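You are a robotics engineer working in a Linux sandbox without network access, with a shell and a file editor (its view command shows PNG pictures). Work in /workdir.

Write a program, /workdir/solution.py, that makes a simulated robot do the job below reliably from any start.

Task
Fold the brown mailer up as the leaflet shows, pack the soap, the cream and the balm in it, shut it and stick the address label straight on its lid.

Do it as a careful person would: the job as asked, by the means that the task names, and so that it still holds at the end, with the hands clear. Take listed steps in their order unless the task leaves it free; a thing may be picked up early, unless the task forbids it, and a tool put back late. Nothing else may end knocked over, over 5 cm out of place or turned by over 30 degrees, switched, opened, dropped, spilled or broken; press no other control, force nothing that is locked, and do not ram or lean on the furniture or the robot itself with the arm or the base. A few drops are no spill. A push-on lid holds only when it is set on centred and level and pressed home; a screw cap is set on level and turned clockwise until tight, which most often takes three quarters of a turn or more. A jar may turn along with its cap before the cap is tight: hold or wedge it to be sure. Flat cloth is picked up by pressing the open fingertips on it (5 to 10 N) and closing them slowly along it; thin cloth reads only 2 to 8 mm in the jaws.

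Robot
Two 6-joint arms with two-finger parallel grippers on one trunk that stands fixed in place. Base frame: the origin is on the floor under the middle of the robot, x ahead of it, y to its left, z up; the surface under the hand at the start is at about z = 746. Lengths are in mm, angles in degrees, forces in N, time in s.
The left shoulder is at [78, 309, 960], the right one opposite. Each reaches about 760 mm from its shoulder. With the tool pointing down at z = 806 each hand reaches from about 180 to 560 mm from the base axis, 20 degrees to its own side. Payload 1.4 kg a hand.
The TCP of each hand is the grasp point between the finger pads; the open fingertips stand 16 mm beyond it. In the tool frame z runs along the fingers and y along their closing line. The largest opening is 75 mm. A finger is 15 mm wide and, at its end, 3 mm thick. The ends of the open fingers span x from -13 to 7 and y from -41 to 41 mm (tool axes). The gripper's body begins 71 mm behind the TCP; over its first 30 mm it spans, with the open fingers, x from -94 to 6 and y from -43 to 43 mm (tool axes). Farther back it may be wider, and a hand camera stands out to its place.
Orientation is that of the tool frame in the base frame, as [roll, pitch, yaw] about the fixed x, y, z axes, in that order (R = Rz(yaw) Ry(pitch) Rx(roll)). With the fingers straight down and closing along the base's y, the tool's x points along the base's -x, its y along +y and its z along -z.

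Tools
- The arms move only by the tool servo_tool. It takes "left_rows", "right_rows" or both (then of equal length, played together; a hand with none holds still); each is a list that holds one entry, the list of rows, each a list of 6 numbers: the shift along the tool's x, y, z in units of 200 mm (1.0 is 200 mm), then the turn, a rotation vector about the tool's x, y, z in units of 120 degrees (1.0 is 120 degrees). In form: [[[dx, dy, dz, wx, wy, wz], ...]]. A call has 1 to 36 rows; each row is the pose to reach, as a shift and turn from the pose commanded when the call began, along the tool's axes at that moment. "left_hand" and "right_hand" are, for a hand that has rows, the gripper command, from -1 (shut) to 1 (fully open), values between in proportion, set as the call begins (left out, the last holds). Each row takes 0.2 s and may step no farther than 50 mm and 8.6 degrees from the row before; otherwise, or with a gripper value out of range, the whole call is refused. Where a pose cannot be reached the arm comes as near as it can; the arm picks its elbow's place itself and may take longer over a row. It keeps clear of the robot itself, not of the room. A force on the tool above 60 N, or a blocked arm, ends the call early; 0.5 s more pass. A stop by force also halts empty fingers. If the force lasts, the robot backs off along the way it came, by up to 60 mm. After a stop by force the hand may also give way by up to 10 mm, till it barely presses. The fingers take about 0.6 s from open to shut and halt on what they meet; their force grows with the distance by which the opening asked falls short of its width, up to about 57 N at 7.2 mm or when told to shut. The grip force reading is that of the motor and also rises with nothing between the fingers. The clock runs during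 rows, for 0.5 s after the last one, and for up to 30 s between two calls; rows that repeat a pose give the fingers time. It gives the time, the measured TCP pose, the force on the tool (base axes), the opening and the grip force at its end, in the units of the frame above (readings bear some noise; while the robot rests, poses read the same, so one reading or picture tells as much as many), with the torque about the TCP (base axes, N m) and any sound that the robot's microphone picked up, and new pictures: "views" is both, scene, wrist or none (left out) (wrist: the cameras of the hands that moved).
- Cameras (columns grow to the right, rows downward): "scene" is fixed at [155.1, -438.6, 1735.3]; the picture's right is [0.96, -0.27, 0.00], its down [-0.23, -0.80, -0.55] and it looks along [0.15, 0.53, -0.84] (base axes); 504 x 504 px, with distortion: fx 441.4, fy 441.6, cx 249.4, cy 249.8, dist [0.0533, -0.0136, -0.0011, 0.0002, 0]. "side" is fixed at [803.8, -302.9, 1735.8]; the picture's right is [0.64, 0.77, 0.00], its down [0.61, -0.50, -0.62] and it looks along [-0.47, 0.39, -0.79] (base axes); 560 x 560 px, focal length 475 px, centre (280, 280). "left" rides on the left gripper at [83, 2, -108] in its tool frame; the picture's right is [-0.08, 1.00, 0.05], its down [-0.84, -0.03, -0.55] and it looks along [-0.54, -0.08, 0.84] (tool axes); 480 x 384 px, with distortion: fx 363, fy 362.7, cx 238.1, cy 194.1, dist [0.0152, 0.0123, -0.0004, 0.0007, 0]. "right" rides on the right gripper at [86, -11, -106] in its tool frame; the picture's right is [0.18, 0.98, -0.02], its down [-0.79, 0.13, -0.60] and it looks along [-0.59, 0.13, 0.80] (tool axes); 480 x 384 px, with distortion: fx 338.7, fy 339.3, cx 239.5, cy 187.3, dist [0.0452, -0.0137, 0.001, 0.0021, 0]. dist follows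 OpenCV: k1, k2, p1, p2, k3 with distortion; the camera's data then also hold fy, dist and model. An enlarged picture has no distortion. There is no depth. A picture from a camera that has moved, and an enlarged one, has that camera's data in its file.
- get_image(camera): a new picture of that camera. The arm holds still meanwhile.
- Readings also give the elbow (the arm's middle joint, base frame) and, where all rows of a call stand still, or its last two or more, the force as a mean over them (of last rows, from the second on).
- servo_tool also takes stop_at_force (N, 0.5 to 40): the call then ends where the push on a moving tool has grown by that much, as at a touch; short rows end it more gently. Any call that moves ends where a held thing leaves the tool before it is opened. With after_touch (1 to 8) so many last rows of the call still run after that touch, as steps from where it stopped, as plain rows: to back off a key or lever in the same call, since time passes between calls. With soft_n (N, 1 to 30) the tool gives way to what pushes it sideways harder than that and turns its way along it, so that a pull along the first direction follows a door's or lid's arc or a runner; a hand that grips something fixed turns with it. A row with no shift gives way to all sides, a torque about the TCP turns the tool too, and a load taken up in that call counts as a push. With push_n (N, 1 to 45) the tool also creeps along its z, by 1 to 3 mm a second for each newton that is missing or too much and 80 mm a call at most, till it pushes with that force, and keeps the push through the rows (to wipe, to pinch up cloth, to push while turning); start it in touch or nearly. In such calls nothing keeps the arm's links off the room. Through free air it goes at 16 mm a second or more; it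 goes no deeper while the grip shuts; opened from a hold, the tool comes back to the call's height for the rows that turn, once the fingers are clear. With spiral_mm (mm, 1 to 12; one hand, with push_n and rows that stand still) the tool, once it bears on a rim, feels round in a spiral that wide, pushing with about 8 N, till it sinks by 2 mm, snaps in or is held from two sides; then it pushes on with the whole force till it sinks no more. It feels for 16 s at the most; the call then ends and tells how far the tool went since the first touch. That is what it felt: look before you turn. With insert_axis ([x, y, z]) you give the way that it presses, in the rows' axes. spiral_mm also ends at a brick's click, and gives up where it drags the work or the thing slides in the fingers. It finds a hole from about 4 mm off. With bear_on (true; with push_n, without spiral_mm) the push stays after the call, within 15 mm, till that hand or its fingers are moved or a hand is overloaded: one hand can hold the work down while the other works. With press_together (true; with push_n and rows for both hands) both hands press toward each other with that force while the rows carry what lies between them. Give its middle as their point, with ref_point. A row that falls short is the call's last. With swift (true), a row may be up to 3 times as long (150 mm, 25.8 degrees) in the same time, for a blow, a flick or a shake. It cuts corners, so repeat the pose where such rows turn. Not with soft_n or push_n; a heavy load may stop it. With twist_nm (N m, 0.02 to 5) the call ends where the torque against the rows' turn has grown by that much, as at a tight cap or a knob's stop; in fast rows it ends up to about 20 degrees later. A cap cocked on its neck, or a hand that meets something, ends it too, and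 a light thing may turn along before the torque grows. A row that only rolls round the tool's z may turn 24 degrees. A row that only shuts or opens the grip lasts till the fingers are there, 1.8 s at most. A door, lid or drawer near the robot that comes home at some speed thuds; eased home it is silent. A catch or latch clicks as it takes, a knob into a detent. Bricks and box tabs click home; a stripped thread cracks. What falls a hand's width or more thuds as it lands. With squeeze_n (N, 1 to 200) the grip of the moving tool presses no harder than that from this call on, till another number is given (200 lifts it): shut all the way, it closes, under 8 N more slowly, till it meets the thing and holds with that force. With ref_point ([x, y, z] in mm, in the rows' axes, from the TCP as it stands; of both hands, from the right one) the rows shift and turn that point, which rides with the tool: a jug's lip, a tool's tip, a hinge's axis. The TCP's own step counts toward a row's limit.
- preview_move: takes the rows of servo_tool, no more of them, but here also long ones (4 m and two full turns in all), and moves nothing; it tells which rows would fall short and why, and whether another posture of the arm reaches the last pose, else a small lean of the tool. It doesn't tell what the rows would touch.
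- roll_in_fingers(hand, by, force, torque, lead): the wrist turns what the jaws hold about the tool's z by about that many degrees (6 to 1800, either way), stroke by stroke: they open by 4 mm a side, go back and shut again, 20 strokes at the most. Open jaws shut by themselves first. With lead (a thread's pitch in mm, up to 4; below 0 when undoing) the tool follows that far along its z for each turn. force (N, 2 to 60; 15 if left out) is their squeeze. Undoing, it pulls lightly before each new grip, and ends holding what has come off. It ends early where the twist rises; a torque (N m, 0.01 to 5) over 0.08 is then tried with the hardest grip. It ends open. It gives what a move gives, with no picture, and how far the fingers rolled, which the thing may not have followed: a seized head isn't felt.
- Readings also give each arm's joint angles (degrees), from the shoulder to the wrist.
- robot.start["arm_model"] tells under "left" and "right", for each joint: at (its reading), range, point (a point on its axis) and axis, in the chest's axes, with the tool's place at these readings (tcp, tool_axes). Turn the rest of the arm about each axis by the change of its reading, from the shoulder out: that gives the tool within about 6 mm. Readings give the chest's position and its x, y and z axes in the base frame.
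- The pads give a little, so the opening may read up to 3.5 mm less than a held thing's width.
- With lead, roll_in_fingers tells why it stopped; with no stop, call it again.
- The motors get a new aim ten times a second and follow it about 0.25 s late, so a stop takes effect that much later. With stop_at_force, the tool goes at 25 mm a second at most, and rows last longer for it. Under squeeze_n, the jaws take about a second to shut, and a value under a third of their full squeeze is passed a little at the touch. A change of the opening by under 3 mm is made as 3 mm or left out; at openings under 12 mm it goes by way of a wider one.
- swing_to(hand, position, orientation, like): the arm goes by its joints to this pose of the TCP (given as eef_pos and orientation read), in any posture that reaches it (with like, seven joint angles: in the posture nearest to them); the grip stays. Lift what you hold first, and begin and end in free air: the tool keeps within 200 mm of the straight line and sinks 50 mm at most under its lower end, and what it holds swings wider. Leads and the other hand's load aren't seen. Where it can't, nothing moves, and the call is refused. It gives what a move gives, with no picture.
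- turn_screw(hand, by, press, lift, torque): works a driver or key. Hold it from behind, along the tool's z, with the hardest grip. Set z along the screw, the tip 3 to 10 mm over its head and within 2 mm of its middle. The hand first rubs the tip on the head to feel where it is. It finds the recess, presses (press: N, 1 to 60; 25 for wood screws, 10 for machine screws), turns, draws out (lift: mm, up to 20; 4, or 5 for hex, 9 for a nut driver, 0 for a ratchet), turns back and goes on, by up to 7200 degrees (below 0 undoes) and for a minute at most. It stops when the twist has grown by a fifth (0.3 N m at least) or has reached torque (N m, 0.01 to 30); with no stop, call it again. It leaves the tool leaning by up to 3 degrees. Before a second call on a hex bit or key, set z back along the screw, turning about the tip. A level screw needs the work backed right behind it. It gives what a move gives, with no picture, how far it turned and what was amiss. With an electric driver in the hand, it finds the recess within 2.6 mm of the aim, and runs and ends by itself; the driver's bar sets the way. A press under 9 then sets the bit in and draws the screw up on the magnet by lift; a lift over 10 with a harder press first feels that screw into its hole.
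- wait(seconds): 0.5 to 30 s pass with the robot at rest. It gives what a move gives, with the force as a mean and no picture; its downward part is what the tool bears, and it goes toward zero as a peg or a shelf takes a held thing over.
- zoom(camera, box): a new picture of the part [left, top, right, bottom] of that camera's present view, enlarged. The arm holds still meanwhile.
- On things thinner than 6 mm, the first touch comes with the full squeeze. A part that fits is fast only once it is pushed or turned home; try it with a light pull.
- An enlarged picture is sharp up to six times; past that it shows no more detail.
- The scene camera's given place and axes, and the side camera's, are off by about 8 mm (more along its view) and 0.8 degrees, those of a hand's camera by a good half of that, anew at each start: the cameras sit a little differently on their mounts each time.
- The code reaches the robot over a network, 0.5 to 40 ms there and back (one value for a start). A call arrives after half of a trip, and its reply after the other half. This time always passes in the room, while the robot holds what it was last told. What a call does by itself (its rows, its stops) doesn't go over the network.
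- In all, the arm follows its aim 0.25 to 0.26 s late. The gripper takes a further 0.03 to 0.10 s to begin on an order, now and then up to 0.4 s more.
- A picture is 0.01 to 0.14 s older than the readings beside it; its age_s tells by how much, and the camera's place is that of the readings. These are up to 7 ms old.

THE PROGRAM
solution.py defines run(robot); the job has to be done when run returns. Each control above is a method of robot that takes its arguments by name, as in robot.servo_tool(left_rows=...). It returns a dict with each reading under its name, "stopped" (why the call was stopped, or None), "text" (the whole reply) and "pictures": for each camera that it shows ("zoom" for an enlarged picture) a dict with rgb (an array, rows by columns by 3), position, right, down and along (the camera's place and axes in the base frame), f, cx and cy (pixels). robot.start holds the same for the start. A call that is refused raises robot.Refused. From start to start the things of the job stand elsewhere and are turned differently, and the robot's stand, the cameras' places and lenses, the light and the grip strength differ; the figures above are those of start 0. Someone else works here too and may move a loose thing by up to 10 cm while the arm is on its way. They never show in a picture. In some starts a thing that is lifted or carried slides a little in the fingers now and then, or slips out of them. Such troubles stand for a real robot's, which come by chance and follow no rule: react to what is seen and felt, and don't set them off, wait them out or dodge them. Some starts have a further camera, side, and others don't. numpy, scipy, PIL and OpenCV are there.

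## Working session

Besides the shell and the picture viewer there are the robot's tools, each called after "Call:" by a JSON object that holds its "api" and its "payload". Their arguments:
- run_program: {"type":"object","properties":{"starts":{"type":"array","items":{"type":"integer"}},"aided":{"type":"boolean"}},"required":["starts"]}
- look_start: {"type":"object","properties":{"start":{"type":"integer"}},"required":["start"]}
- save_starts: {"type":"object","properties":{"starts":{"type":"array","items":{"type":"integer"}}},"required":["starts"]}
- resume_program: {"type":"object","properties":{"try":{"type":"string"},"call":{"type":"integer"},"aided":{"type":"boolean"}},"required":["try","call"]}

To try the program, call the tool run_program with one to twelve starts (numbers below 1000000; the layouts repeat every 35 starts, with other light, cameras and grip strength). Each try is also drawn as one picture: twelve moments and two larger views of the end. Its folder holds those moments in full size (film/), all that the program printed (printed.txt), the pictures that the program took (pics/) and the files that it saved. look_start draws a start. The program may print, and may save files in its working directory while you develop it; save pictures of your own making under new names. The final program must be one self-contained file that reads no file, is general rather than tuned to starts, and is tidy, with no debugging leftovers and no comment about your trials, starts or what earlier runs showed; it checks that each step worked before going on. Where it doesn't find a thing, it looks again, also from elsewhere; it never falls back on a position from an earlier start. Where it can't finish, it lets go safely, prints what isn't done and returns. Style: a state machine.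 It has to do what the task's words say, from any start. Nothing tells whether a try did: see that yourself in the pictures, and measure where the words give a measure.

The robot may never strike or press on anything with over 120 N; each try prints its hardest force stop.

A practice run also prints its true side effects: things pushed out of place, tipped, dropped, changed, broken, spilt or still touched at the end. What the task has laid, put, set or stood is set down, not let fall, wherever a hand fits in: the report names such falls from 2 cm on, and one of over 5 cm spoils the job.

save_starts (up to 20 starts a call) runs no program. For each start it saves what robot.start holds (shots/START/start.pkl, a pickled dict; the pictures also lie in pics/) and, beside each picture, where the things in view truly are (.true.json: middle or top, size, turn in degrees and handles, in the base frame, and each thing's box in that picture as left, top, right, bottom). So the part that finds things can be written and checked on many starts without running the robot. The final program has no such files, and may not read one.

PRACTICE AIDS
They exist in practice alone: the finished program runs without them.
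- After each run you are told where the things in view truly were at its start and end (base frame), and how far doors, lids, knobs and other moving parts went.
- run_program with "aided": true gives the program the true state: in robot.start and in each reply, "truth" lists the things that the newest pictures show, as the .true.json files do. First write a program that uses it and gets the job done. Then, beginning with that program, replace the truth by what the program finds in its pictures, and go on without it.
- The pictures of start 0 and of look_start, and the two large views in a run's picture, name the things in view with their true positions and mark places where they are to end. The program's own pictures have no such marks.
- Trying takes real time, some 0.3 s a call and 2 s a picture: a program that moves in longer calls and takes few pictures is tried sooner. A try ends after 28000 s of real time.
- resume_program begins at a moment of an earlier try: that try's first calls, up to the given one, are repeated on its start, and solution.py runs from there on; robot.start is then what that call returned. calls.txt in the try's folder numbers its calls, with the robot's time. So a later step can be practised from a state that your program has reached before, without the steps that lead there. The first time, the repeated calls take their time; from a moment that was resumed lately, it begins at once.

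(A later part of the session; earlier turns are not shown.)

```bash
cd /workdir; cut -c1-300 runs/076_start117/notes.txt; grep -h "gripped\|crack" runs/*/notes.txt | cut -c1-160 | tail -40; python3 - <<'E'
import pickle
L=pickle.load(open('runs/076_start117/log.pkl','rb'))
for e in L:
    r=e['reply']
    if any('heard' in k or 'sound' in k for k in r): print(e['n'], r['text'][:900]); break
E
```

```text
[331 573s] found cream [528.4 287.8  15.2] 12.45 [100.6  31.   18.5]
[331 573s] choose left (180, 20, 0) [0.]
[338 584s] !! {'heard': 'crack'}
[338 584s] course 49.00 28.6/6 28.6/6 28.6/6 28.6/6 28.6/6 26.4/7crack
[352 626s] squeeze 4 26.4/6 25.8/7 26.5/4 26.4/3 25.7/7 26.4/4 26.2/4
[366 670s] squeeze 7 25.5/8 25.7/6 24.8/8 19.2/5 19.2/6 18.9/6 18.9/6
[380 705s] squeeze 10 18.4/11 18.4/12 18.5/8 18.4/12 18.4/11 18.5/8 18.4/11
[385 713s] found balm [559.  210.4  15.2] 22.98 [73.8 23.7 18.5]
[385 713s] choose left (180, 20, 0) [0.]
[392 723s] course 42.20 21.6/9 21.6/8 21.6/8 21.6/9 21.6/9 21.6/8
[402 753s] !! {'heard': 'crack'}
[406 765s] squeeze 4 22.1/3 21.8/8 22.1/3 21.9/4 18.7/4crack 17.5/6 16.8/4
[420 808s] squeeze 7 16.7/10 16.5/11 16.7/7 16.7/6 16.3/5 16.0/5 16.0/6
[434 842s] squeeze 10 15.3/10 15.5/7 15.3/11 15.1/13 15.5/8 15.3/10 15.1/14
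[437 846s] wall 295 cpu 2
[133 208s] gripped l at [ 11.1 204.9  33.8] err [-10.7   8.    5.5] F [2.1 3.  3.2] w 2.90 TRUE Linner=24 Louter=-0 Ltop=12 box[387, -88, 744] yaw-5 tilt0
[96 141s] gripped l at [ 26.5 199.1  25.3] err [ 0.5  2.7 -2.6] F [-2.3 -0.8 -1.5] w 0.00 TRUE Linner=0 box[441, -85, 748] yaw0 tilt0
[114 172s] gripped l at [ 20.3 196.   34.3] err [-5.6 -0.4  6.4] F [-4.9  1.   3. ] w 2.20 TRUE Linner=26 Louter=1 Ltop=11 box[443, -86, 748] yaw-1 tilt0
[141 222s] gripped l at [ 20.2 189.2  27.9] err [-1.5 -7.8 -0.5] F [ 3.6 -2.3 -1.6] w 2.00 TRUE Linner=24 Ltop=9
[107 161s] gripped l at [ 12.5 201.4  32.1] err [-9.3  4.5  3.7] F [0.3 0.6 0. ] w 2.20 TRUE Linner=27 Louter=1 Ltop=13 box[453, -69, 758] yaw2 tilt0
[134 211s] gripped l at [ 17.4 189.9  27.6] err [-2.4 -7.6 -1.1] F [ 2.8 -2.  -1.2] w 2.20 TRUE Linner=23 Ltop=9 box[459, -74, 758] yaw9 tilt0
[152 243s] gripped l at [ 17.3 192.1  32.3] err [-2.5 -5.3  3.5] F [ 1.5 -1.4 -2.5] w 3.50 TRUE Louter=0 box[623, 1, 768] yaw69 tilt10
[172 270s] gripped l at [ 27.8 187.7  28.9] err [-0.2 -8.6  1. ] F [-2.2 -2.2 -0.5] w 2.00 TRUE Linner=16 Ltop=13
[96 148s] gripped l at [ 23.3 192.5  28. ] err [-0.5 -4.1 -0.1] F [-0.1 -0.5 -0.5] w 2.30 TRUE Linner=21 Louter=3 Ltop=14 box[444, -64, 752] yaw-2 tilt0
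[118 180s] gripped l at [ 20.8 198.   26.3] err [-1.  1. -2.] F [-1.2 -0.4 -2.1] w 0.00 TRUE 
[138 216s] gripped l at [ 22.1 198.4  28.9] err [0.4 1.4 0.5] F [ 5.8  0.4 -2.4] w 0.00 TRUE 
[130 200s] gripped l at [ 14.4 201.3  33.8] err [-7.4  4.3  5.4] F [-2.4  0.3  1.6] w 2.60 TRUE Linner=27 Louter=1 Ltop=11 box[389, -84, 744] yaw-6 tilt0
[175 281s] gripped l at [ 27.1 185.9  31.4] err [ -0.9 -10.4   3.6] F [-2.1 -5.  -0.2] w 2.00 TRUE Linner=14 Louter=13 Ltop=11
[105 154s] gripped l at [ 23.5 197.1  27.3] err [-0.3  0.5 -0.7] F [ 3.7  1.  -0.8] w 0.00 TRUE 
[132 202s] gripped l at [ 24.1 197.8  26. ] err [ 0.3  1.1 -2.1] F [ 1.   0.7 -1.2] w 0.00 TRUE 
[112 168s] gripped l at [ 21.2 197.8  27. ] err [-0.6  0.8 -1.4] F [-1.9 -1.2  0.5] w 0.00 TRUE 
[133 204s] gripped l at [ 21.5 197.8  27.2] err [-0.2  0.8 -1.2] F [ 1.1 -1.  -0.8] w 0.00 TRUE 
[100 146s] gripped l at [ 24.3 186.7  30.3] err [-1.6 -9.7  2.4] F [ 2.5 -2.8 -1.1] w 2.00 TRUE Linner=8 Louter=9 Ltop=21
[105 154s] gripped l at [ 22.8 188.1  27.7] err [-1.  -8.5 -0.3] F [ 1.5 -2.7 -1.7] w 2.20 TRUE Linner=10 Louter=6 Ltop=23 box[396, 68, 747] yaw1 tilt0
[323 546s] gripped cream l at [310.6 428.7  10. ] err [-1.9  1.2 -2. ] F [ 0.1 -0.1  0.2] w 28.20 TRUE 
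[337 577s] gripped balm l at [262.1 485.   10.2] err [-2.1 -0.3 -1.8] F [0.4 0.3 0.2] w 21.70 TRUE 
[355 612s] gripped soap l at [409.  367.3   8.6] err [-2.6  0.3 -3.4] F [0.6 0.2 0. ] w 44.60 TRUE 
[376 648s] wing gripped l at [ 54.4 112.6 129. ] err [-0.3  0.1 -1.4] F [ 0.7 -0.1  0.3] w 2.20 TRUE 
[414 708s] wing gripped r at [  55.1 -112.1  129.2] err [-0.2  0.6 -1.1] F [-2.1 -0.6  0.3] w 2.20 TRUE box[386, 11, 747] yaw-2 tilt0
[438 751s] tuck gripped r at [ 55.7 -33.5 201.2] err [-0.8  1.5 -1.6] F [-0.5  0.3  0.1] w 2.20 TRUE lid=0
[113 165s] gripped l at [ 25.1 188.3  29.6] err [-0.8 -8.1  1.7] F [ 0.3 -2.1 -2.2] w 2.00 TRUE Linner=10 Louter=7 Ltop=21
[181 283s] gripped l at [ 27.6 188.1  26. ] err [-0.4 -8.2 -1.8] F [-0.2 -3.7 -2.6] w 2.00 TRUE Linner=17 Louter=6 Ltop=15
[333 582s] !! {'heard': 'crack'}
[333 582s] gripped cream l at [317.7 150.4  11.7] err [ 2.   0.1 -0.3] F [ 1.  -0.1  0.6] w 26.20 TRUE 
[346 611s] gripped balm l at [286.6  71.2   8.5] err [ 0.1  0.3 -3.5] F [ 0.3 -0.3 -0.2] w 22.30 TRUE 
[367 650s] gripped soap l at [390.6 219.1  10.4] err [ 0.6  0.4 -1.6] F [-0.2 -0.2  0.1] w 44.50 TRUE 
[386 686s] wing gripped l at [ 56.  112.7 128.8] err [-0.7 -0.  -1.6] F [-1.1  0.1  0.1] w 2.00 TRUE 
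[421 749s] wing gripped r at [  55.7 -112.3  128.4] err [-0.4  0.4 -2. ] F [-1.4 -0.8  0.2] w 2.00 TRUE box[387, 36, 748] yaw0 tilt0
[443 795s] tuck gripped r at [ 55.4 -54.8 201.1] err [-0.5  0.2 -1.7] F [-1.  -0.4  0.1] w 2.00 TRUE lid=0
[475 848s] crack TRUE lid=92 tuck flap=88
[476 849s] crack TRUE lid=92 tuck flap=88
[338 584s] !! {'heard': 'crack'}
[338 584s] course 49.00 28.6/6 28.6/6 28.6/6 28.6/6 28.6/6 26.4/7crack
[402 753s] !! {'heard': 'crack'}
[406 765s] squeeze 4 22.1/3 21.8/8 22.1/3 21.9/4 18.7/4crack 17.5/6 16.8/4
338 clock: 583.9
left_eef_pos: [526.0, 307.3, 770.3]
left_orientation: [179.2, 18.4, -168.4]
left_contact_force: [-1.2, -0.4, 1.6]
left_mean force: [-1.49, -0.34, 0.89]
left_torque: [0.02, 0.02, 0.02]
left_grip_width: 26.4
left_grip_force: 7.1
left_joint angles: [-0.4, 47.5, 0.0, 86.2, 28.4, 94.3, 10.7]
left_elbow: [275.1, 301.0, 1138.1]
right_eef_pos: [243.5, -430.7, 976.0]
right_orientation: [-179.7, 7.9, 145.0]
right_contact_force: [-1.4, 0.6, -1.2]
right_mean force: [-0.79, 0.47, -0.68]
right_torque: [-0.02, -0.04, -0.01]
right_grip_width: 0.0
right_grip_force: 43.6
right_joint angles: [-35.3, -7.9, 0.0, 112.0, 68.0, 90.2, -0.3]
right_elbow: [47.0, -289.9, 1221.0]
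left joints allow a turn about the tool's z of: [130.0, -110.0]
chest position: [0.1, -0.1, 960.1]
chest axes: [[1.0, 0.0, 0.0], [0.0, 1.0, 0.0], [0.0, 0.0, 1.0]]
heard: crack
```

```bash
cd /workdir; cat src/g_sight.py; cat tools/bm tools/nn
```

```text
from f_moves import *  # DEV


# ---------------------------------------------------------------- finding things
# Colours are taken relative to the blank's brown, which cancels each camera's cast.

BOARD, CARTON_HEIGHT, FEEDER_HEIGHT = 6.0, 18.5, 75.0
CARTONS = {"cream": vec(97, 30), "balm": vec(70, 22), "soap": vec(82, 48)}
LABEL = vec(57, 38, 0)
CORNERS = np.array([(x, y, z) for x in (1, -1) for y in (1, -1) for z in (1, -1)], float)


def corners(block):
    return apply(block.place, CORNERS * block.half)


def coloured(view, tint, name, brightness=0.25):
    """The pixels that have this thing's colour."""
    light, red, yellow = np.moveaxis(cv2.GaussianBlur(view.layers, (0, 0), 0.7) - tint, -1, 0)
    mask = {"soap": (red < -0.35) & (yellow > -0.18), "cream": (yellow < -0.42) & (red < -0.22), "balm": red > 0.13,
            "paper": (light > brightness) & (yellow < -0.1) & (np.abs(red + 0.16) < 0.1)}[name]
    return (mask & (view.free > 0.99)).astype(np.uint8)


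def patches(mask, link):
    """Convex outlines of the largest patches in a mask; gaps up to link pixels are bridged."""
    count, labels = cv2.connectedComponents(cv2.dilate(mask, np.ones((link, link))))
    sizes = np.bincount(labels[mask > 0], minlength=count)
    return [cv2.convexHull(np.argwhere((labels == i) & (mask > 0))[:, ::-1].astype(np.float32))[:, 0]
            for i in np.argsort(-sizes)[:3] if sizes[i] > 60]


def white_patches(view, tint, link):
    """Outlines of white patches, the brightest first."""
    for brightness in (0.6, 0.42, 0.25, 0.1):
        yield from patches(cv2.morphologyEx(coloured(view, tint, "paper", brightness), cv2.MORPH_OPEN, np.ones((3, 3))), link)


def fit_carton(view, tint, name):
    """The carton whose outline matches a patch of its colour, if one shows whole."""
    clear = cv2.erode(view.free, np.ones((5, 5)), borderValue=0)
    ways = np.array([polar(1, a) for a in range(0, 360, 10)]).T

    def carton(x):
        return Block(placed(*x[:3], BOARD + CARTON_HEIGHT / 2), vec(*x[3:], CARTON_HEIGHT) / 2)

    for hull in patches(coloured(view, tint, name), 9):
        if sample(clear, hull).min() < 0.99:
            continue
        flat = view.on_plane(hull, view.pose, BOARD + CARTON_HEIGHT / 2)
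        middle, size, yaw = cv2.minAreaRect(flat[:, :2].astype(np.float32))
        reach = (hull @ ways).max(0) + 1.3
        fit = least_squares(lambda x: (view.project(corners(carton(x)), view.pose) @ ways).max(0) - reach,
                            np.r_[middle, yaw + 90 * (size[1] > size[0]), CARTONS[name]], loss="soft_l1", max_nfev=30)
        if (np.abs(fit.x[3:] - CARTONS[name]) < 3 + 0.15 * CARTONS[name]).all() and fit.fun.std() < 2:
            return carton(fit.x)
    return None


def fit_board(view, cartons):
    """The board under the cartons: the rectangle round them that stands out best from the table."""
    free = view.free.copy()
    for carton in cartons:
        cv2.fillConvexPoly(free, cv2.convexHull(view.project(corners(carton), view.pose).astype(np.int32)), 0)
    free, red = cv2.erode(free, np.ones((11, 11)), borderValue=0), cv2.GaussianBlur(view.layers[..., 1], (0, 0), 1.5)
    middle, steps = np.mean([c.place[:2, 3] for c in cartons], 0), np.arange(-200, 201, 2.0)

    def span(yaw, length, width):
        px = view.project(apply(placed(*middle, yaw), plan_grid((-200, -width / 3), (201, width / 3), 2, BOARD)), view.pose)
        rise = (np.clip(np.gradient(sample(red, px), axis=1), -0.02, 0.02) * (sample(free, px) > 0.99)).sum(0)
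        size, centre = steps - steps[:, None], (steps + steps[:, None]) / 2
        score = rise[:, None] - rise - 0.1 * ((size / length - 1) / 0.09) ** 4 - 0.1 * (centre / 60) ** 2
        score -= 10 * sum(np.abs((c.place[:2, 3] - middle) @ polar(1, yaw) - centre) > size / 2 - 10 for c in cartons)
        return score.max(), centre.flat[score.argmax()], size.flat[score.argmax()] / 2

    fits = {yaw: np.array([span(yaw, 272, 150), span(yaw + 90, 150, 272)]).T for yaw in range(0, 180, 2)}
    yaw = max(fits, key=lambda k: fits[k][0].sum())
    return Block(placed(*middle, yaw) @ frame(p=(*fits[yaw][1], 0)), vec(*fits[yaw][2], BOARD - 4))


def label_rim():
    """Points along the label's edges and their outward normals, in the label's frame."""
    parts = [(LABEL * (n + k * np.cross(EZ, n)), n) for n in (EX, -EX, EY, -EY) for k in np.linspace(-0.85, 0.85, 18)]
    return map(np.array, zip(*parts))


def fit_label(view, tint, height):
    """The label's place, if it shows lying at about this height."""
    points, normals = label_rim()
    for hull in white_patches(view, tint, 3):
        middle, size, yaw = cv2.minAreaRect(view.on_plane(hull, view.pose, height)[:, :2].astype(np.float32))
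        if np.abs(np.sort(size) - 2 * LABEL[1::-1] - 4).max() > 20:
            continue
        place = placed(*middle, wrap(yaw + 90 * (size[1] > size[0]), 180), height)

        def measure(x, spread):
            px, outside = (view.project(apply(place @ placed(*x), p), view.pose) for p in (points, points + normals))
            across = unit(outside - px)
            offsets, values, free = profiles(view, px, across, np.ceil(2.5 * spread + 3))
            white = np.exp(values[..., 0] - tint[0]) - 2 * values[..., 2]
            fall = -ndimage.gaussian_filter1d(white, 1.5, axis=1, order=1) * ndimage.minimum_filter1d(free, 9, axis=1)
            offset, strength = peaks(offsets, fall / 0.06, spread)
            found = px + offset[:, None] * across
            return (lambda y: ((view.project(apply(place @ placed(*y), points), view.pose) - found) * across).sum(1),
                    np.clip(strength - 0.4, 0, 1))

        x, _, misfit, weight = refine(np.zeros(4), (20, 20, 15, 2), measure, (10, 7, 5, 3, 2, 1.5))
        if ((np.abs(misfit) < 2) & (weight > 0)).mean() > 0.65:
            return Block(place @ placed(*x), LABEL)
    return None


def fit_leaflet(view, tint, beyond):
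    """A block for the leaflet's stand: its foot is the near edge of a large white patch."""
    clear = cv2.erode(view.free, np.ones((5, 5)), borderValue=0)
    for hull in white_patches(view, tint, 7):
        rim = np.vstack([np.linspace(a, b, 2 + int(np.linalg.norm(b - a) / 3)) for a, b in zip(hull, np.roll(hull, 1, 0))])
        rim = view.on_plane(rim[(view.rays(rim, view.pose)[:, 2] < -0.2) & (sample(clear, rim) > 0.99)], view.pose, 0)
        if cv2.contourArea(hull) < 8000 or not len(rim) or rim[:, 0].min() < beyond:
            continue
        turned = {yaw: rim @ rot(EZ, yaw) for yaw in range(-24, 25)}
        feet = {yaw: p[p[:, 0] < p[:, 0].min() + 5] for yaw, p in turned.items()}
        lengths = {yaw: 8 * len(np.unique(foot[:, 1] // 8)) for yaw, foot in feet.items()}
        yaw = max(lengths, key=lengths.get)
        if lengths[yaw] > 140:
            return Block(placed(0, 0, yaw) @ frame(p=feet[yaw].mean(0) + 98 * EX), vec(100, 300, 220))
    return None


class Looker(Mover):
    """Finds things with the hands' cameras, from one viewpoint after another."""

    def views(self, hand, spots):
        """Pictures of each (points, way toward the camera, distance) that the hand can look at."""
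        for points, way, distance in spots:
            try:
                view = self.peer(hand, self.lookout(hand, points, vec(*way), distance))
            except Failure as trouble:
                note("no view:", trouble)  # TRACE
                continue
            yield view

    def beside(self, side):
        """Spots that cover the table on one side of the mailer."""
        x, y = self.place[:2, 3]
        return [(CORNERS * (110, 110, 0) + ((x + 420) / 2 + dx, 0.6 * y + SIGN[side] * dy, 20), (-0.15 - dx / 400, 0, 1), 440)
                for dx, dy in ((0, 390), (90, 330), (-80, 470), (80, 500), (-80, 300), (0, 560), (150, 420), (0, 220))]

    def around(self, block, distance):
        """Spots for a close look at a thing, and for wider ones in case it has been moved."""
        return [(corners(block) + (dx, dy, 0), (-0.15, -dy / 300, 1), k * distance)
                for dx, dy, k in ((0, 0, 1), (0, 0, 1.6), (50, 60, 1.6), (-50, -60, 1.6))]

    def find_cartons(self, names, spots):
        missing = set(names)
        for view in self.views("left", spots):
            for name in set(CARTONS) - set(self.packed):
                carton = fit_carton(view, self.arms["left"].tint, name)
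                if carton:
                    self.obstacles[name] = carton
                    missing.discard(name)
                    check(self, name, carton)  # TRACE
            if not missing:
                return
        raise Failure(f"the {' and the '.join(sorted(missing))} cannot be found")

    def find_board(self):
        cartons = [self.obstacles[name] for name in CARTONS]
        whole = Block(frame(p=np.mean([c.place[:3, 3] for c in cartons], 0)), vec(120, 120, 0))
        view = next(self.views("left", self.around(whole, 440)), None) or self.rig.picture("left")
        self.obstacles["board"] = fit_board(view, cartons)
        check(self, "order board", self.obstacles["board"])  # TRACE

    def find_label(self, spots):
        for view in self.views("right", spots):
            label = fit_label(view, self.arms["right"].tint, FEEDER_HEIGHT)
            if label:
                self.label = self.obstacles["label"] = label
                self.obstacles["feeder"] = Block(label.place @ frame(p=(28, 0, -40)), vec(58, 60, 37))
                self.obstacles["right"] = Block(placed(400, label.place[1, 3] - 430, 0), vec(400, 300, 85))
                check(self, "address label", label)  # TRACE
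                return
        raise Failure("the label cannot be found")

    def find_leaflet(self, hand):
        rear = apply(self.place, cut_edges({})[0])[:, 0].max()
        middle = vec(max(rear, 620), self.place[1, 3] / 2, 0)
        spots = [(middle + CORNERS * (50, 170, 0) + (dx, dy, 0), (-1, 0.3 * SIGN[hand], 1.3), 480)
                 for dx, dy in ((80, 0), (140, 0), (80, -120), (80, 120))]
        for view in self.views(hand, spots):
            leaflet = fit_leaflet(view, self.arms[hand].tint, rear - 90)
            if leaflet:
                self.obstacles["leaflet"] = leaflet
                note("leaflet", apply(leaflet.place, (-100, 0, 0)), heading_of(leaflet.place), "rear", rear)  # TRACE
                return
        raise Failure("the leaflet cannot be found")

    def sighting(self, view, hands, doubt):
        """The view's edges, apart from where these arms are in the picture."""
        for arm in (self.arms[hand] for hand in hands):
            centres, radii, _ = body_spheres(arm, arm.pose, arm.opening)
            radii = radii + 3 + 20 * (radii > 35)
            for px, radius, depth in zip(view.project(centres, view.pose), radii, apply(inv(view.pose), centres)[:, 2]):
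                if depth > radius:
                    cv2.circle(view.free, (int(px[0]), int(px[1])), int(radius * view.f[0] / depth), 0, -1)
        return Sighting(view, doubt)

    def overviews(self, points):
        return [self.sighting(self.rig.close_up(camera, points), HANDS, 1.0) for camera in self.trusted]

    def doubts(self):
        """How far (degrees) each fold may be from what is expected."""
        doubts = {n: 40 if self.shaken or abs(a - self.seen_angles[n]) > 8 else 3.5 for n, a in self.angles.items()}
        for side in self.walls:
            doubts.update({n: 1.5 for n in PANELS if n.startswith(side) and "wing" not in n}, front=1, back=1)
        doubts["bottom"] *= self.angles["bottom"] > 1 or self.seen_angles["bottom"] > 1
        return doubts

    def check_blank(self):
        """The blank must have lain still while it served as the cameras' measure."""
        seen = Estimate(self.place, self.angles, dict.fromkeys(PANELS, 0), self.overviews(apply(self.place, 1.1 * cut_edges({})[0])))
        if seen.fit().share() < 0.55 or steps_between(self.place, seen.place, 3, 1.5) > 1:
            raise Failure("the blank has been moved")

    def seek_mailer(self):
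        """Search widely for a mailer that is not where it was thought to be."""
        for hand in HANDS:
            if hand not in self.holds:
                self.park(hand)
        count = steps_between(self.seen_place, self.place, 70, 25)
        guesses = [blend(self.seen_place, self.place, (i + 0.5) / count) for i in range(count)]
        sightings = self.overviews(guesses[count // 2][:3, 3] + 420 * CORNERS * (1, 1, 0))
        self.place = max((Estimate(guess, self.angles, self.doubts(), sightings).seek_place(132, 4, 36, 3)
                          for guess in guesses), key=Estimate.merit).place
        note("sought", self.place[:2, 3], heading_of(self.place))  # TRACE

    def look(self, hand, *panels):
        """Measure the mailer's place and folds. This hand looks from more sides until it is sure of these panels."""
        sightings, best = [], None
        begin_look(self)  # TRACE
        for x, y in ((-0.5, 0.7), (-0.9, 0.1), (0.2, 0.7), (-0.2, -0.2)):
            rims = [apply(self.panel(n), np.pad(PANELS[n].outline, ((0, 0), (0, 1)))) for n in ("bottom", "front", *panels)]
            spot = np.vstack(rims), self.place[:3, :3] @ (x, SIGN[hand] * y, 1), 330
            sightings += [self.sighting(view, [other(hand)], 2.0) for view in self.views(hand, [spot])]
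            overviews = self.overviews(apply(self.place, 1.15 * np.vstack([cut_edges(a)[0] for a in (self.angles, self.seen_angles)])))
            fits = []
            for angles in (self.angles, self.seen_angles):
                fits.append(Estimate(self.place, angles, self.doubts(), sightings + overviews).fit())
                if fits[0].sound or max(abs(self.angles[n] - self.seen_angles[n]) for n in PANELS) < 12:
                    break
            best = max(fits, key=Estimate.merit)
            if best.share() < 0.55:
                note("lost", best.share())  # TRACE
                sightings, best = [], None
                self.seek_mailer()
            elif sightings and not best.vague()[np.isin(NAMES, panels)].any():
                break
        end_look(self, hand, panels, best)  # TRACE
        if best is None:
            raise Failure("the mailer cannot be made out")
        if self.grasp is not None:
            self.grasp = inv(best.place) @ self.place @ self.grasp
        self.place = self.seen_place = best.place
        self.angles, self.seen_angles, self.shaken = best.angles, best.angles, False
#!/bin/sh
# build + mock: tools/bm exp runs/../ck.pkl [start]
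cd /workdir; python3 tools/build.py exp/$1.py ${2:+runs/$2} && timeout 200 python3 tools/mock.py ${3:-31} | cut -c1-440 | grep -v " at \[\|^ *[~^]*$" | tail -${4:-14}
#!/bin/sh
# compact notes: nn RUN_startN 'from-regex' count [width]
awk -v p="$2" '$0~p{f=1} f' /workdir/runs/$1/notes.txt | grep -v -E "\] (plan|hold|choose|search) | N 1[0-9][0-9] " | sed 's/ [0-9]*s\]//; s/^\[//; s/TRUE //; s/CHECKPOINT//; s/\[ */[/g; s/  */ /g; s/ \]/]/g; s/ tilt0//; s/\(w [0-9]*\.[0-9]\)0/\1/' | cut -c1-${4:-160} | head -$3
```

```bash
cd /workdir; cat src/f_moves.py; sed -n 1,200p src/e_survey.py
```

```text
from e_survey import *  # DEV


# ---------------------------------------------------------------- planned moves

class Stop:
    """A place for the fingertips, on a face with this normal, while the mailer has these angles."""

    def __init__(self, point, normal, angles, skip=(), lean=180):
        self.point, self.normal, self.angles, self.skip, self.lean = point, normal, angles, skip, lean

    def poses(self, turns, spot=TIP):
        reach = np.abs(self.normal @ turns) @ vec(6.1, 1.9, 0)
        return poses_at(self.point + reach[:, None] * self.normal, turns, spot)


def fork(rim, way, opening, tilt, lean=0.0, out=0.0, up=0.0, depth=0.0):
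    """Tool pose astride an edge, which lies so deep on the outer finger's pad. At tilt 90 the fingers
    run along the panel; way tells on which side the camera is."""
    r = rot(EX, -tilt) @ rot(EY, lean) @ leaning(0, 0, 180 if way > 0 else 0)
    return rim @ frame(r, vec(0, out, up) - r @ vec(0, way * opening / 2, TIP[2] - depth))


class Mover(Bench):
    """Moves whose hand orientation is chosen by the room there is."""

    def strain(self, hand, poses, angles, opening=0.0, skip=(), mate=True, push=np.zeros(3)):
        """Per pose: 0 with ample room, 1 where the arm just touches something or a joint is at its end."""
        arm, poses = self.arms[hand], np.asarray(poses)
        q = arm.posture(poses)[0]
        cost = np.maximum((18 - arm.chain.margin(q)) / 14, (34 - q[:, 2]) / 22)
        cost = np.maximum(cost, (16 - plate_gap(arm, q, opening, push)) / 13)
        near = np.flatnonzero(cost < 1)
        cost[cost >= 1] += 3
        if not len(near):
            return cost
        centres, radii, _ = body_spheres(arm, poses[near], opening)
        want = np.full(len(radii), 20.0)
        spheres = hand_spheres(opening)
        want[:len(spheres)] = np.clip(0.2 * np.hypot(spheres[:, 0], spheres[:, 2] - TIP[2]), 0, 20)
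        free = centres[..., 2].copy()
        low = free - radii < 250
        lying = [n for n, t in folded(angles).items() if t[2, 2] > 0.999 and t[2, 3] < 1]
        free[low] = np.minimum(free[low], card_distance(centres[low], self.place, angles, lying + list(skip)))
        for place, half in self.boxes():
            free = np.minimum(free, box_distance(centres, place, half) - 4)
        lack = ((want - free + radii) / (want + 2.5)).max(-1)
        if mate:
            theirs = self.arms[other(hand)]
            there, their_radii, _ = body_spheres(theirs, theirs.goal, theirs.opening)
            big, bigger = radii > 3, their_radii > 3
            apart = sphere_gap(centres[:, big], radii[big], there[bigger], their_radii[bigger])
            lack = np.maximum(lack, (40 - apart) / 26)
        cost[near] = np.maximum(cost[near], lack)
        return np.maximum(cost, 0)

    def plan(self, hand, stops, liking=None, opening=0.0, spot=TIP, turns=None, mate=True):
        """One tool pose per stop, with much room and little turning from one to the next."""
        turns = self.place[:3, :3] @ (LEANINGS if turns is None else turns)
        extra = np.zeros(len(turns)) if liking is None else liking(turns)
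        trail, total = [], None
        for stop in stops:
            poses = stop.poses(turns, spot)
            strain = self.strain(hand, poses, stop.angles, opening, stop.skip, mate)
            good = np.flatnonzero((strain < 1.4) & (-turns[:, 2, 2] >= math.cos(math.radians(stop.lean))))
            if not len(good):
                note("no room at", len(trail), strain.min(), self.strain(hand, poses, stop.angles, opening, stop.skip, False).min())  # TRACE
                raise Failure(f"the {hand} hand has no room for its move")
            q = self.arms[hand].posture(poses[good])[0]
            cost, before = 2 * strain[good] ** 2 / (1.5 - strain[good]) + extra[good], None
            if trail:
                turn = turn_between(turns[good], trail[-1][0][:, :3, :3])
                step = turn / 150 + (turn / 50) ** 2 + 1e3 * (turn > 36)
                step += total + 1e3 * (np.abs(q[:, None, 5] - trail[-1][1][:, 5]) > 70)
                before = step.argmin(1)
                cost = cost + step.min(1)
            total = cost
            trail.append((poses[good], q, before, strain[good]))
        if total.min() > 1e3:
            raise Failure(f"the {hand} hand has no room for its move")
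        i, path, worst = total.argmin(), [], []
        for poses, _, before, strain in trail[::-1]:
            path.append(poses[i])
            worst.append(strain[i])  # TRACE
            i = None if before is None else before[i]
        note("plan", hand, [lean_of(inv(self.place) @ p) for p in path[::-1]], np.array(worst[::-1]))  # TRACE
        return path[::-1]

    def choose(self, hand, options, stages, mate=True, skip=()):
        """The option whose poses have most room. Each stage is (pose of an option, angles, opening)."""
        strains = np.array([self.strain(hand, [pose(*o) for _, o in options], angles, opening, skip, mate)
                            for pose, angles, opening in stages])
        worst = strains.max(0)
        best = np.argmin(worst ** 2 + 0.2 * strains.mean(0) + 5 * (worst >= 1) + [cost for cost, _ in options])
        note("choose", hand, options[best][1], strains[:, best])  # TRACE
        if worst[best] >= 0.8: k = stages[strains[:, best].argmax()]; "MOCK" in globals() and draw(self, {hand: k[0](*options[best][1])}, k[1], {hand: k[2]}); note(why(self, hand, k[0](*options[best][1]), k[1], k[2], skip))  # TRACE
        if worst[best] >= 1.3:
            raise Failure(f"the {hand} hand has no room for its move")
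        return options[best][1]

    def lookout(self, hand, points, way, distance):
        """A pose from which the hand's camera sees the points clear of the fingers, from about this way and distance."""
        arm = self.arms[hand]
        eye = arm.eye()
        sight = eye[:3, :3] @ unit(vec(0, -0.2, 1))
        off = np.degrees(np.arccos(np.clip(-(LEANINGS @ sight) @ unit(way), -1, 1)))
        turns, off = LEANINGS[off < 50], off[off < 50]
        scales, middle = (1, 0.8, 1.3), (points.min(0) + points.max(0)) / 2
        poses = np.vstack([poses_at(middle, turns, eye[:3, 3] + k * distance * sight) for k in scales])
        q = arm.posture(poses)[0]
        cost = np.concatenate([(off / 20) ** 2 + 3 * abs(k - 1) for k in scales])
        cost += np.linalg.norm((q - arm.q) * LEVER, axis=1) / 500 + 1e3 * ((arm.chain.margin(q) < 6) | (q[:, 2] < 20))
        eyes, tip = poses @ eye, apply(inv(eye), TIP)
        x, y, z = np.moveaxis((points - eyes[:, None, :3, 3]) @ eyes[:, :3, :3], -1, 0)
        behind_fingers = np.abs(x / z - tip[0] / tip[2]) < 0.05 + 0.75 * (y / z - tip[1] / tip[2])
        cost += 6 * ((np.abs(x) > 0.62 * z) | (np.abs(y) > 0.49 * z) | behind_fingers).mean(1)
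        for part in np.array_split(np.argsort(cost)[:600], 10):
            good = part[(self.room(hand, poses[part], arm.opening).min(-1) > 25) & (cost[part] < 1e3)]
            if len(good):
                return poses[good[0]]
        raise Failure(f"the {hand} hand has no room to look")

    def panel(self, name, angles=None):
        return self.place @ folded(self.angles if angles is None else angles)[name]

    def face(self, panel, point, angles=None):
        """Where a point of a panel lies, and the normal of the panel's inner face."""
        t = self.panel(panel, angles)
        return apply(t, point), t[:3, 2]

    def rim(self, panel, point, heading, angles=None):
        """A frame on a panel's edge: x along the edge, y outward, z off the inner face."""
        return self.panel(panel, angles) @ placed(*point, heading - 90)

    def shape(self, changes):
        return {**self.angles, **changes}

    def hold(self, hand, u, spots, force, shapes=(), opening=0.0):
        """Press the mailer on the table at one of these spots across it, clear of the shapes that it is to take.

        Open fingers keep it from turning.
        """
        outboard = abs(spots[0]) > WIDTH
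        if outboard:
            self.angles.update({f"{hand} {part}": 0.0 for part in ("outer", "top", "inner")})
        turns = self.place[:3, :3] @ (STANCES if opening else LEANINGS[LEANINGS[:, 2, 2] < -0.7])
        poses = np.vstack([Stop(apply(self.place, (u, v, THICK)), EZ, self.angles).poses(turns) for v in spots])
        strain = np.max([self.strain(hand, poses, self.shape(a), opening, (), False, -force * EZ)
                         for a in shapes or [{}]], 0)
        centres, radii, _ = body_spheres(self.arms[hand], poses, opening)
        across = (radii - SIGN[hand] * apply(inv(self.place), centres)[..., 1]).max(1)
        cost = 3 * strain ** 2 + across / 60 + 2 * (1 + poses[:, 2, 2])
        pose = poses[cost.argmin()]
        note("hold", hand, lean_of(inv(self.place) @ pose), strain[cost.argmin()])  # TRACE
        if strain[cost.argmin()] >= 0.9: note(why(self, hand, pose, self.shape((shapes or [{}])[-1]), opening)); "MOCK" in globals() and draw(self, {hand: pose}, self.shape((shapes or [{}])[-1]), {hand: opening})  # TRACE
        if strain[cost.argmin()] >= 1.3:
            raise Failure(f"the {hand} hand has no room to hold the mailer")
        raised = math.tan(math.radians(self.angles["bottom" if u > -DEPTH else "front"])) * abs(u + DEPTH)
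        self.release(hand)
        self.go(hand, shifted(pose, (20 + raised) * EZ), opening, [pose], 40)
        self.holds[hand] = "flap" if outboard else "face"
        self.rig.press(hand, -force * EZ)

    def slide(self, nook, outward, places):
        """Close two fingertips in on the mailer, at this point and its opposite, and slide it through these places."""
        stages = [self.place]
        for place in places:
            a, n = stages[-1], steps_between(stages[-1], place, 7, 2.0)
            stages += [blend(a, place, (i + 1) / n) for i in range(n)]
        stages = [blend(*stages[:2], k) for k in (0, 0.15, 0.5)] + stages[1:] + stages[-1:] * 2
        paths, pushes, clear, down = {}, {}, {}, 1.7 * (nook[2] == 0)
        for hand, s in SIGN.items():
            turns = np.array([leaning(h, t, 180 - s * k) for t in (0, 8, 16, 24, 32)
                              for h in range(0, 360 if t else 1, 30) for k in (0, 30, 60, 90)])
            middle = stages[len(stages) // 2][:3, :3]

            def at(place, out=0.0):
                point = apply(place, (nook + out * (outward + 30 * EZ)) * (s, s, 1))
                return Stop(point, EZ, self.angles).poses(place[:3, :3] @ middle.T @ turns)

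            checks = [at(p) for p in stages[::4]] + [at(stages[0], 1), at(stages[-1], 1)]
            strain = np.max([self.strain(hand, poses, self.angles, 0, PANELS if i else (), False)
                             for i, poses in enumerate(checks)], 0)
            best = np.argmin(3 * strain ** 2 + 8 * turns[:, 2, 2] + turns[:, 0, 0] / 2)
            note("slide", hand, lean_of(turns[best]), strain[best])  # TRACE
            if strain[best] >= 1.3:
                raise Failure(f"the {hand} hand has no room to slide the mailer")
            path = paths[hand] = [at(p)[best] for p in stages]
            drags = [unit(b[:3, 3] - a[:3, 3] + 3 * EZ) * vec(1, 1, 0) for a, b in zip(path, path[1:])]
            pushes[hand] = np.array([down * (drag - EZ) - (0.5 if down else 2.5) * s * p[:3, :3] @ unit(outward)
                                     for drag, p in zip(drags, stages)])
            clear[hand] = [shifted(path[i], s * stages[i][:3, :3] @ outward) for i in (0, -1)]
            self.go(hand, shifted(clear[hand][0], 20 * EZ), 0, clear[hand][:1], 40)
        self.rig.play({h: clear[h][:1] + through(clear[h][0], paths[h][:1], 25) for h in HANDS}, None,
                      {h: np.linspace(-down * EZ, pushes[h][0] + down / 4 * EZ, 5) for h in HANDS})
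        count, extra = len(stages) - 1, {hand: np.zeros(3) for hand in HANDS}
        for rows in np.array_split(np.arange(count - 1), math.ceil(count / 4)) + [[count - 1]]:
            self.rig.play({h: [paths[h][i + 1] for i in rows] for h in HANDS}, None, {h: pushes[h][rows] + extra[h] for h in HANDS})
            extra = {h: np.clip(extra[h] + 0.5 * self.arms[h].lag() * vec(1, 1, 0), -3, 3) for h in HANDS}
            for h in paths: st(self, "slide %s" % extra[h], h)  # TRACE
        self.place = stages[-1]
        self.rig.play({h: [shifted(blend(paths[h][-1], clear[h][1], k), 30 * k * k * EZ) for k in (0, 0.3, 0.6, 1)] for h in HANDS})

    def lift_off(self, hand, height=25):
        self.rig.press(hand, np.zeros(3), 2)
        self.rig.line(hand, [shifted(self.arms[hand].goal, height * EZ)], 60)

    def release(self, hand):
        """End this hand's hold on the mailer, if it has one."""
        hold = self.holds.pop(hand, None)
        if hold in ("face", "flap"):
            self.lift_off(hand, 14)
        elif hold:
            self.rig.press(hand, np.zeros(3), 1)
            self.rig.grip(hand, 30, 2)
            self.rig.line(hand, [shifted(self.arms[hand].goal, (HEIGHT + 16 - self.arms[hand].tip[2]) * EZ)])

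    def shove(self, hand, poses, pushes, speed=60, grip=None):
        """Go through the poses while the fingertips exert the push that belongs to each."""
        arm = self.arms[hand]
        if DEV.get("step") and len(poses) > 2: return [(self.shove(hand, [p], [f], speed, grip), st(self, "step", hand, DEV["step"](arm))) for p, f in zip(poses, pushes)]  # TRACE
        path, forces = [arm.goal], [arm.push]
        for pose, push in zip(poses, pushes):
            leg = through(path[-1], [pose], speed)
            path += leg
            forces += list(np.linspace(forces[-1], push, len(leg) + 1)[1:])
        self.rig.play({hand: path[1:]}, None if grip is None else {hand: grip}, {hand: forces[1:]})

    def guide(self, hand, poses, pushes, speed=40, extra=np.zeros(3)):
        """Shove through the poses one by one, and add to the pushes what it takes to keep up."""
        for pose, push in zip(poses, pushes):
            self.shove(hand, [pose], [push + extra], speed)
            extra = np.clip(extra + 0.6 * self.arms[hand].lag(), -2.5, 2.5)
            st(self, "guide %s" % extra, hand)  # TRACE
        return extra
from d_plan import *  # DEV


# ---------------------------------------------------------------- the bench

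def other(hand):
    return HANDS[1 - HANDS.index(hand)]


class Bench:
    """What is known of the table, and the moves that any step may use."""

    def __init__(self, robot):
        self.rig = Rig(robot)
        self.arms = self.rig.arms
        self.place = self.seen_place = None
        self.angles, self.seen_angles = dict.fromkeys(PANELS, 0.0), dict.fromkeys(PANELS, 0.0)
        self.walls, self.shaken, self.trusted = [], False, []
        self.obstacles = {}
        self.holds, self.grasp = {}, None
        self.packed, self.label = [], None

    def boxes(self):
        """Place and half sizes of all that the hands keep clear of, the robot's own plate included."""
        left, right = (apply(arm.foot(arm.errors), arm.chain.points[0]) for arm in self.arms.values())
        x, y, z = (left + right) / 2
        turn = math.degrees(math.atan2(right[0] - left[0], left[1] - right[1]))
        return [(placed(x, y, turn, z - 74), vec(112, 424, 30)), *self.obstacles.values()]

    def room(self, hand, poses, opening=0.0):
        """Per pose, the room (mm) to the table, each thing on it, the other arm and the joints' ends."""
        arm, mate = self.arms[hand], self.arms[other(hand)]
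        centres, radii, margin = body_spheres(arm, poses, opening, True)
        theirs, their_radii, _ = body_spheres(mate, mate.pose, mate.opening)
        free = [centres[..., 2]] + [box_distance(centres, place, half) for place, half in self.boxes()]
        if self.place is not None:
            free.append(card_distance(centres, self.place, self.angles))
        return np.stack([(f - radii).min(-1) for f in free]
                        + [6 * margin, sphere_gap(centres, radii, theirs, their_radii) - 10,
                           plate_gap(arm, arm.posture(poses)[0], opening)], -1)

    def route(self, hand, target, opening):
        """Row poses through free air to the target; it goes over or round what is in the way."""
        arm = self.arms[hand]
        start = arm.goal
        ends = np.minimum(12.0, self.room(hand, [start, target], opening) - 1.5)

        def spare(poses):
            away = np.array([np.linalg.norm(poses[:, :3, 3] - p[:3, 3], axis=1) for p in (start, target)])
            need = np.minimum(12.0, np.min(ends[:, None] + 0.1 * np.maximum(away - 60, 0)[..., None], 0))
            return (self.room(hand, poses, opening) - need).min(-1)

        for height, back in ((0, 0), (50, 0), (100, 0), (0, 70), (160, 0), (130, 70), (220, 0), (200, 100), (280, 0)):
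            exits = [backed(p, back) for p in (start, target)]
            over = [shifted(p, EZ * max(0, height - apply(p, TIP)[2])) for p in exits]
            stops = [start, *(self.within_reach(hand, p) for p in (exits[0], *over, exits[1])), target]
            path = [p for a, b in zip(stops, stops[1:]) if np.abs(gap(a, b)).max() > 0.05
                    for p in self.rig.sweep(hand, a, b)] or [target]
            fine = np.array([blend(a, b, s) for a, b in zip([start] + path, path) for s in (0.25, 0.5, 0.75, 1)])
            if spare(fine).min() >= 0:
                return path
        corners = search_way(*arm.posture([start, target])[0], lambda q: spare(arm.poses(q)) >= 0)
        note("search", hand, corners is not None and len(corners), ends.min(1), ends.argmin(1))  # TRACE
        if corners is None:
            raise Failure(f"there is no free way for the {hand} hand")
        path = [start]
        for a, b in zip(corners, corners[1:]):
            leg = arm.poses(joint_line(a, b))
            for pose, after in zip(leg, leg[1:]):
                if steps_between(path[-1], after, 40, 7) > 1:
                    path.append(pose)
            path += [leg[-1]] * 2
        return path[1:-2] + [target]

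    def within_reach(self, hand, pose):
        arm = self.arms[hand]
        for _ in range(6):
            q = arm.posture(pose)[0]
            if q[2] > 0:
                break
            pose = shifted(pose, 25 * unit((apply(arm.stand, arm.chain.points[0]) - pose[:3, 3]) * vec(1, 1, 0)))
        if arm.chain.margin(q) > 3:
            return pose
        return arm.true_pose(np.clip(q, arm.chain.low + 3, arm.chain.high - 3), 0.0)

    def go(self, hand, target, grip=None, then=(), speed=60):
        """Travel to the target, then on along straight lines through the poses in then."""
        arm = self.arms[hand]
        target = arm.relaxed(target, 2)
        path = self.route(hand, target, max(arm.opening, grip or 0))
        if grip is not None and grip < arm.opening - 6 and self.room(hand, arm.goal, 0).min() < 12:
            # The fingers may still be astride something: they shut once they are away from it.
            self.rig.play({hand: path})
            path = [target] * 2
        if then:
            path += [target] + through(target, then, speed)
        self.rig.play({hand: path}, None if grip is None else {hand: grip})

    def peer(self, hand, pose):
        """The hand camera's picture from this pose, once the arm has come to rest."""
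        self.go(hand, pose, 0, [pose])
        return self.rig.picture(hand)

    def rest_pose(self, hand):
        return self.arms[hand].true_pose(vec(-35, -8, 112, 68, 90, 0), 0.0)

    def park(self, hand):
        self.go(hand, self.rest_pose(hand), 0)

    def find_blank(self):
        """Place the flat blank by the fixed cameras, and those cameras by the blank."""
        found = {}
        for camera in self.rig.fixed:
            view = self.rig.picture(camera)
            ahead = placed(400, 0, 0)
            place, _ = search_blank(view, inv(ahead) @ view.pose, (200, 300), np.arange(-180, 180, 3), 5)
            place = ahead @ place
            view = self.rig.close_up(camera, apply(place, cut_edges({})[0] * 1.08))
            place = place @ search_blank(view, inv(place) @ view.pose, (24, 24), np.arange(-4, 4.1), 2)[0]
            seen, _, good, share = fit_camera(view, inv(place) @ view.pose, {}, [25, 25, 15, 1, 1, 2],
                                              [6, 4, 3, 2, 1.5, 1.2])
            note("blank", camera, good, share, place[:2, 3])  # TRACE
            if good > 130 and share > 0.35:
                found[camera] = (good, place, seen)
        if not found:
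            return False
        self.place = self.seen_place = max(found.values(), key=lambda f: f[0])[1]
        for camera, (_, _, seen) in found.items():
            self.rig.fixed[camera].pose = self.place @ seen
        self.trusted = list(found)
        return True

    def sight_blank(self, hand, view, wide):
        """Measure the hand camera's pose against the flat blank and keep it for the arm's calibration."""
        arm = self.arms[hand]
        pose = inv(self.place) @ view.pose
        if wide:
            pose = inv(search_blank(view, pose, (70, 70), np.arange(-10.5, 10.6, 1.5), 3)[0]) @ pose
        seen, info, good, share = fit_camera(view, pose, {}, [30, 30, 30, 5, 5, 5], [8, 6, 4, 3, 2, 1.5, 1.2])
        note("sight", hand, good, share, gap(inv(self.place) @ arm.pose, seen @ inv(arm.eye())))  # TRACE
        if good < 60 or share < 0.62:
            return not wide and self.sight_blank(hand, view, True)
        spread = 3 * np.linalg.inv(info + 1e-6 * np.eye(6)) + np.diag([0.3] * 3 + [0.05] * 3) ** 2
        arm.sights.append((arm.q, arm.slack, self.place, seen, np.linalg.cholesky(np.linalg.inv(spread)).T))
        return True

    def calibrate(self, hand):
        """Look at the blank from many sides, to learn where this hand truly is."""
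        arm, s = self.arms[hand], SIGN[hand]
        views, arm.sights = [], []
        for x, y, z, heading, tilt, spin in (
                (-20, 90, 190, 0, 0, 180), (0, 110, 140, 90, 20, 120), (30, 130, 100, 90, 10, 75),
                (60, 120, 80, 80, 40, 170), (-30, 150, 80, 90, 50, 215), (-20, 60, 90, 100, 40, 270),
                (-50, 0, 110, 180, 35, 260), (20, -40, 120, 0, 0, 225), (-60, -70, 100, 270, 15, 170),
                (-60, 40, 90, 190, 40, 90), (110, 60, 110, 180, 25, 100), (60, 40, 100, 20, 20, 165),
                (-80, 80, 75, 0, 15, 190)):
            tip = self.place[:3, 3] + vec(x, s * y, z)
            options = [tip_pose(tip, leaning(s * heading, tilt * k, s * (180 + (spin - 180) * k)))
                       for k in (1, 0.85, 0.7, 0.5, 0.3)] + [tip_pose(tip, leaning(s * 150, 25, s * 170))]
            usable = np.flatnonzero(self.room(hand, options).min(-1) > 20)
            if not len(usable):
                continue
            views.append(self.peer(hand, options[usable[0]]))
            if len(views) in (3, 8):
                arm.trace_fingers(views)
            if self.sight_blank(hand, views[-1], len(arm.sights) < 5):
                misfit = arm.calibrate()
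        if len(arm.sights) < 6 or np.median(misfit) > 4:
            raise Failure(f"the {hand} hand's camera does not make out the blank")
        card = apply(self.place, plan_grid((-100, -80), (220, 80), 10, THICK))
        pixels = [(view, view.project(card, view.pose)) for view in views]
        arm.tint = np.median(np.vstack([sample(v.layers, px)[sample(v.free, px) > 0.99] for v, px in pixels]), 0)
        note("calibrated", hand, misfit, arm.errors)  # TRACE
```

```bash
cd /workdir; cat > exp/squeeze2.py <<'E'
def main(robot):
    job=revive(Job,robot); arm=job.arms['left']; plain=job.rig.grip
    job.state_survey(); checkpoint(job,'surveyed')
    class Stop_(Exception): pass
    def grip(hand,width,rows=3,**o):
        if o.get('squeeze_n')!=GENTLE: return plain(hand,width,rows,**o)
        w0=arm.opening; out=[]; home=arm.goal; lifted=False
        cmd=DEV['w']+0.5; z0=(thing(DEV['nm']) or {}).get('centre',[0,0,0])[2]
        for i in range(22):
            plain(hand,cmd+3.5,1); a=arm.opening-cmd-3.5
            job.rig.heard=''
            plain(hand,cmd,1); short=arm.opening-cmd; s='%.1f:%.1f'%(cmd,short)
            if short>0.25 and not lifted:
                job.rig.line(hand,[shifted(home,25*EZ)],60); t=thing(DEV['nm'])
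                dz=t['centre'][2]-z0 if t else -1; s+='(up%.0f t%s %.1f)'%(dz,t and t.get('tilt'),arm.opening-cmd); lifted=dz>15
                job.rig.line(hand,[home],60)
            if i==0: s='(open %.1f) '%a+s
            out.append(s+job.rig.heard)
            if job.rig.heard: break
            cmd-=0.35
        note(DEV['nm'],(thing(DEV['nm']) or {}).get('size'),*out)
        plain(hand,w0,3); job.lift_off(hand,50); raise Stop_()
    job.rig.grip=grip
    for name in CARTONS:
        job.find_cartons([name],job.around(job.obstacles[name],260))
        DEV['w']=2*job.obstacles[name].half[1]
        DEV['nm']=next((t['name'] for t in DEV['truth'] or [] if name in t['name']),name)
        try: job.pick(name)
        except Stop_: pass
E
tools/bm squeeze2 "" 31 8
```

```text
[103 117s] choose left (0, 20, 0) [0.]
[186 199s] balm None (open 0.0) 23.5:0.0 23.1:0.0 22.8:0.2 22.4:0.6(up-1 tNone 0.6) 22.1:0.9(up-1 tNone 0.9) 21.7:1.3(up-1 tNone 1.3) 21.4:1.6(up-1 tNone 1.6) 21.0:2.0(up-1 tNone 2.0) 20.7:2.3(up-1 tNone 2.3) 20.3:2.7(up-1 tNone 2.7) 20.0:3.0(up-1 tNone 3.0) 19.6:3.4(up-1 tNone 3.4) 19.3:3.7(up-1 tNone 3.7) 18.9:4.1(up-1 tNone 4.1) 18.6:4.4(up-1 tNone 4.4) 18.2:4.8(up-1 tNone 4.8) 17.9:5.1(up-1 tNone 5.1) 17.5:5.5(up-1 tNone 5.5) 17.2:5
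[191 206s] found balm [420. 368.  15.] -140.00 [75. 23. 19.]
[191 206s] found cream [484. 358.  15.] 49.00 [104.  32.  19.]
[191 206s] found soap [579. 367.  15.] -118.00 [78. 45. 18.]
[191 206s] choose left (0, 20, 0) [0.]
[274 287s] soap None (open 0.0) 45.5:0.0 45.1:0.0 44.8:0.2 44.4:0.6(up-1 tNone 0.6) 44.1:0.9(up-1 tNone 0.9) 43.7:1.3(up-1 tNone 1.3) 43.4:1.6(up-1 tNone 1.6) 43.0:2.0(up-1 tNone 2.0) 42.7:2.3(up-1 tNone 2.3) 42.3:2.7(up-1 tNone 2.7) 42.0:3.0(up-1 tNone 3.0) 41.6:3.4(up-1 tNone 3.4) 41.3:3.7(up-1 tNone 3.7) 40.9:4.1(up-1 tNone 4.1) 40.6:4.4(up-1 tNone 4.4) 40.2:4.8(up-1 tNone 4.8) 39.9:5.1(up-1 tNone 5.1) 39.5:5.5(up-1 tNone 5.5) 39.2:5
[277 291s] wall 2 cpu 3
```

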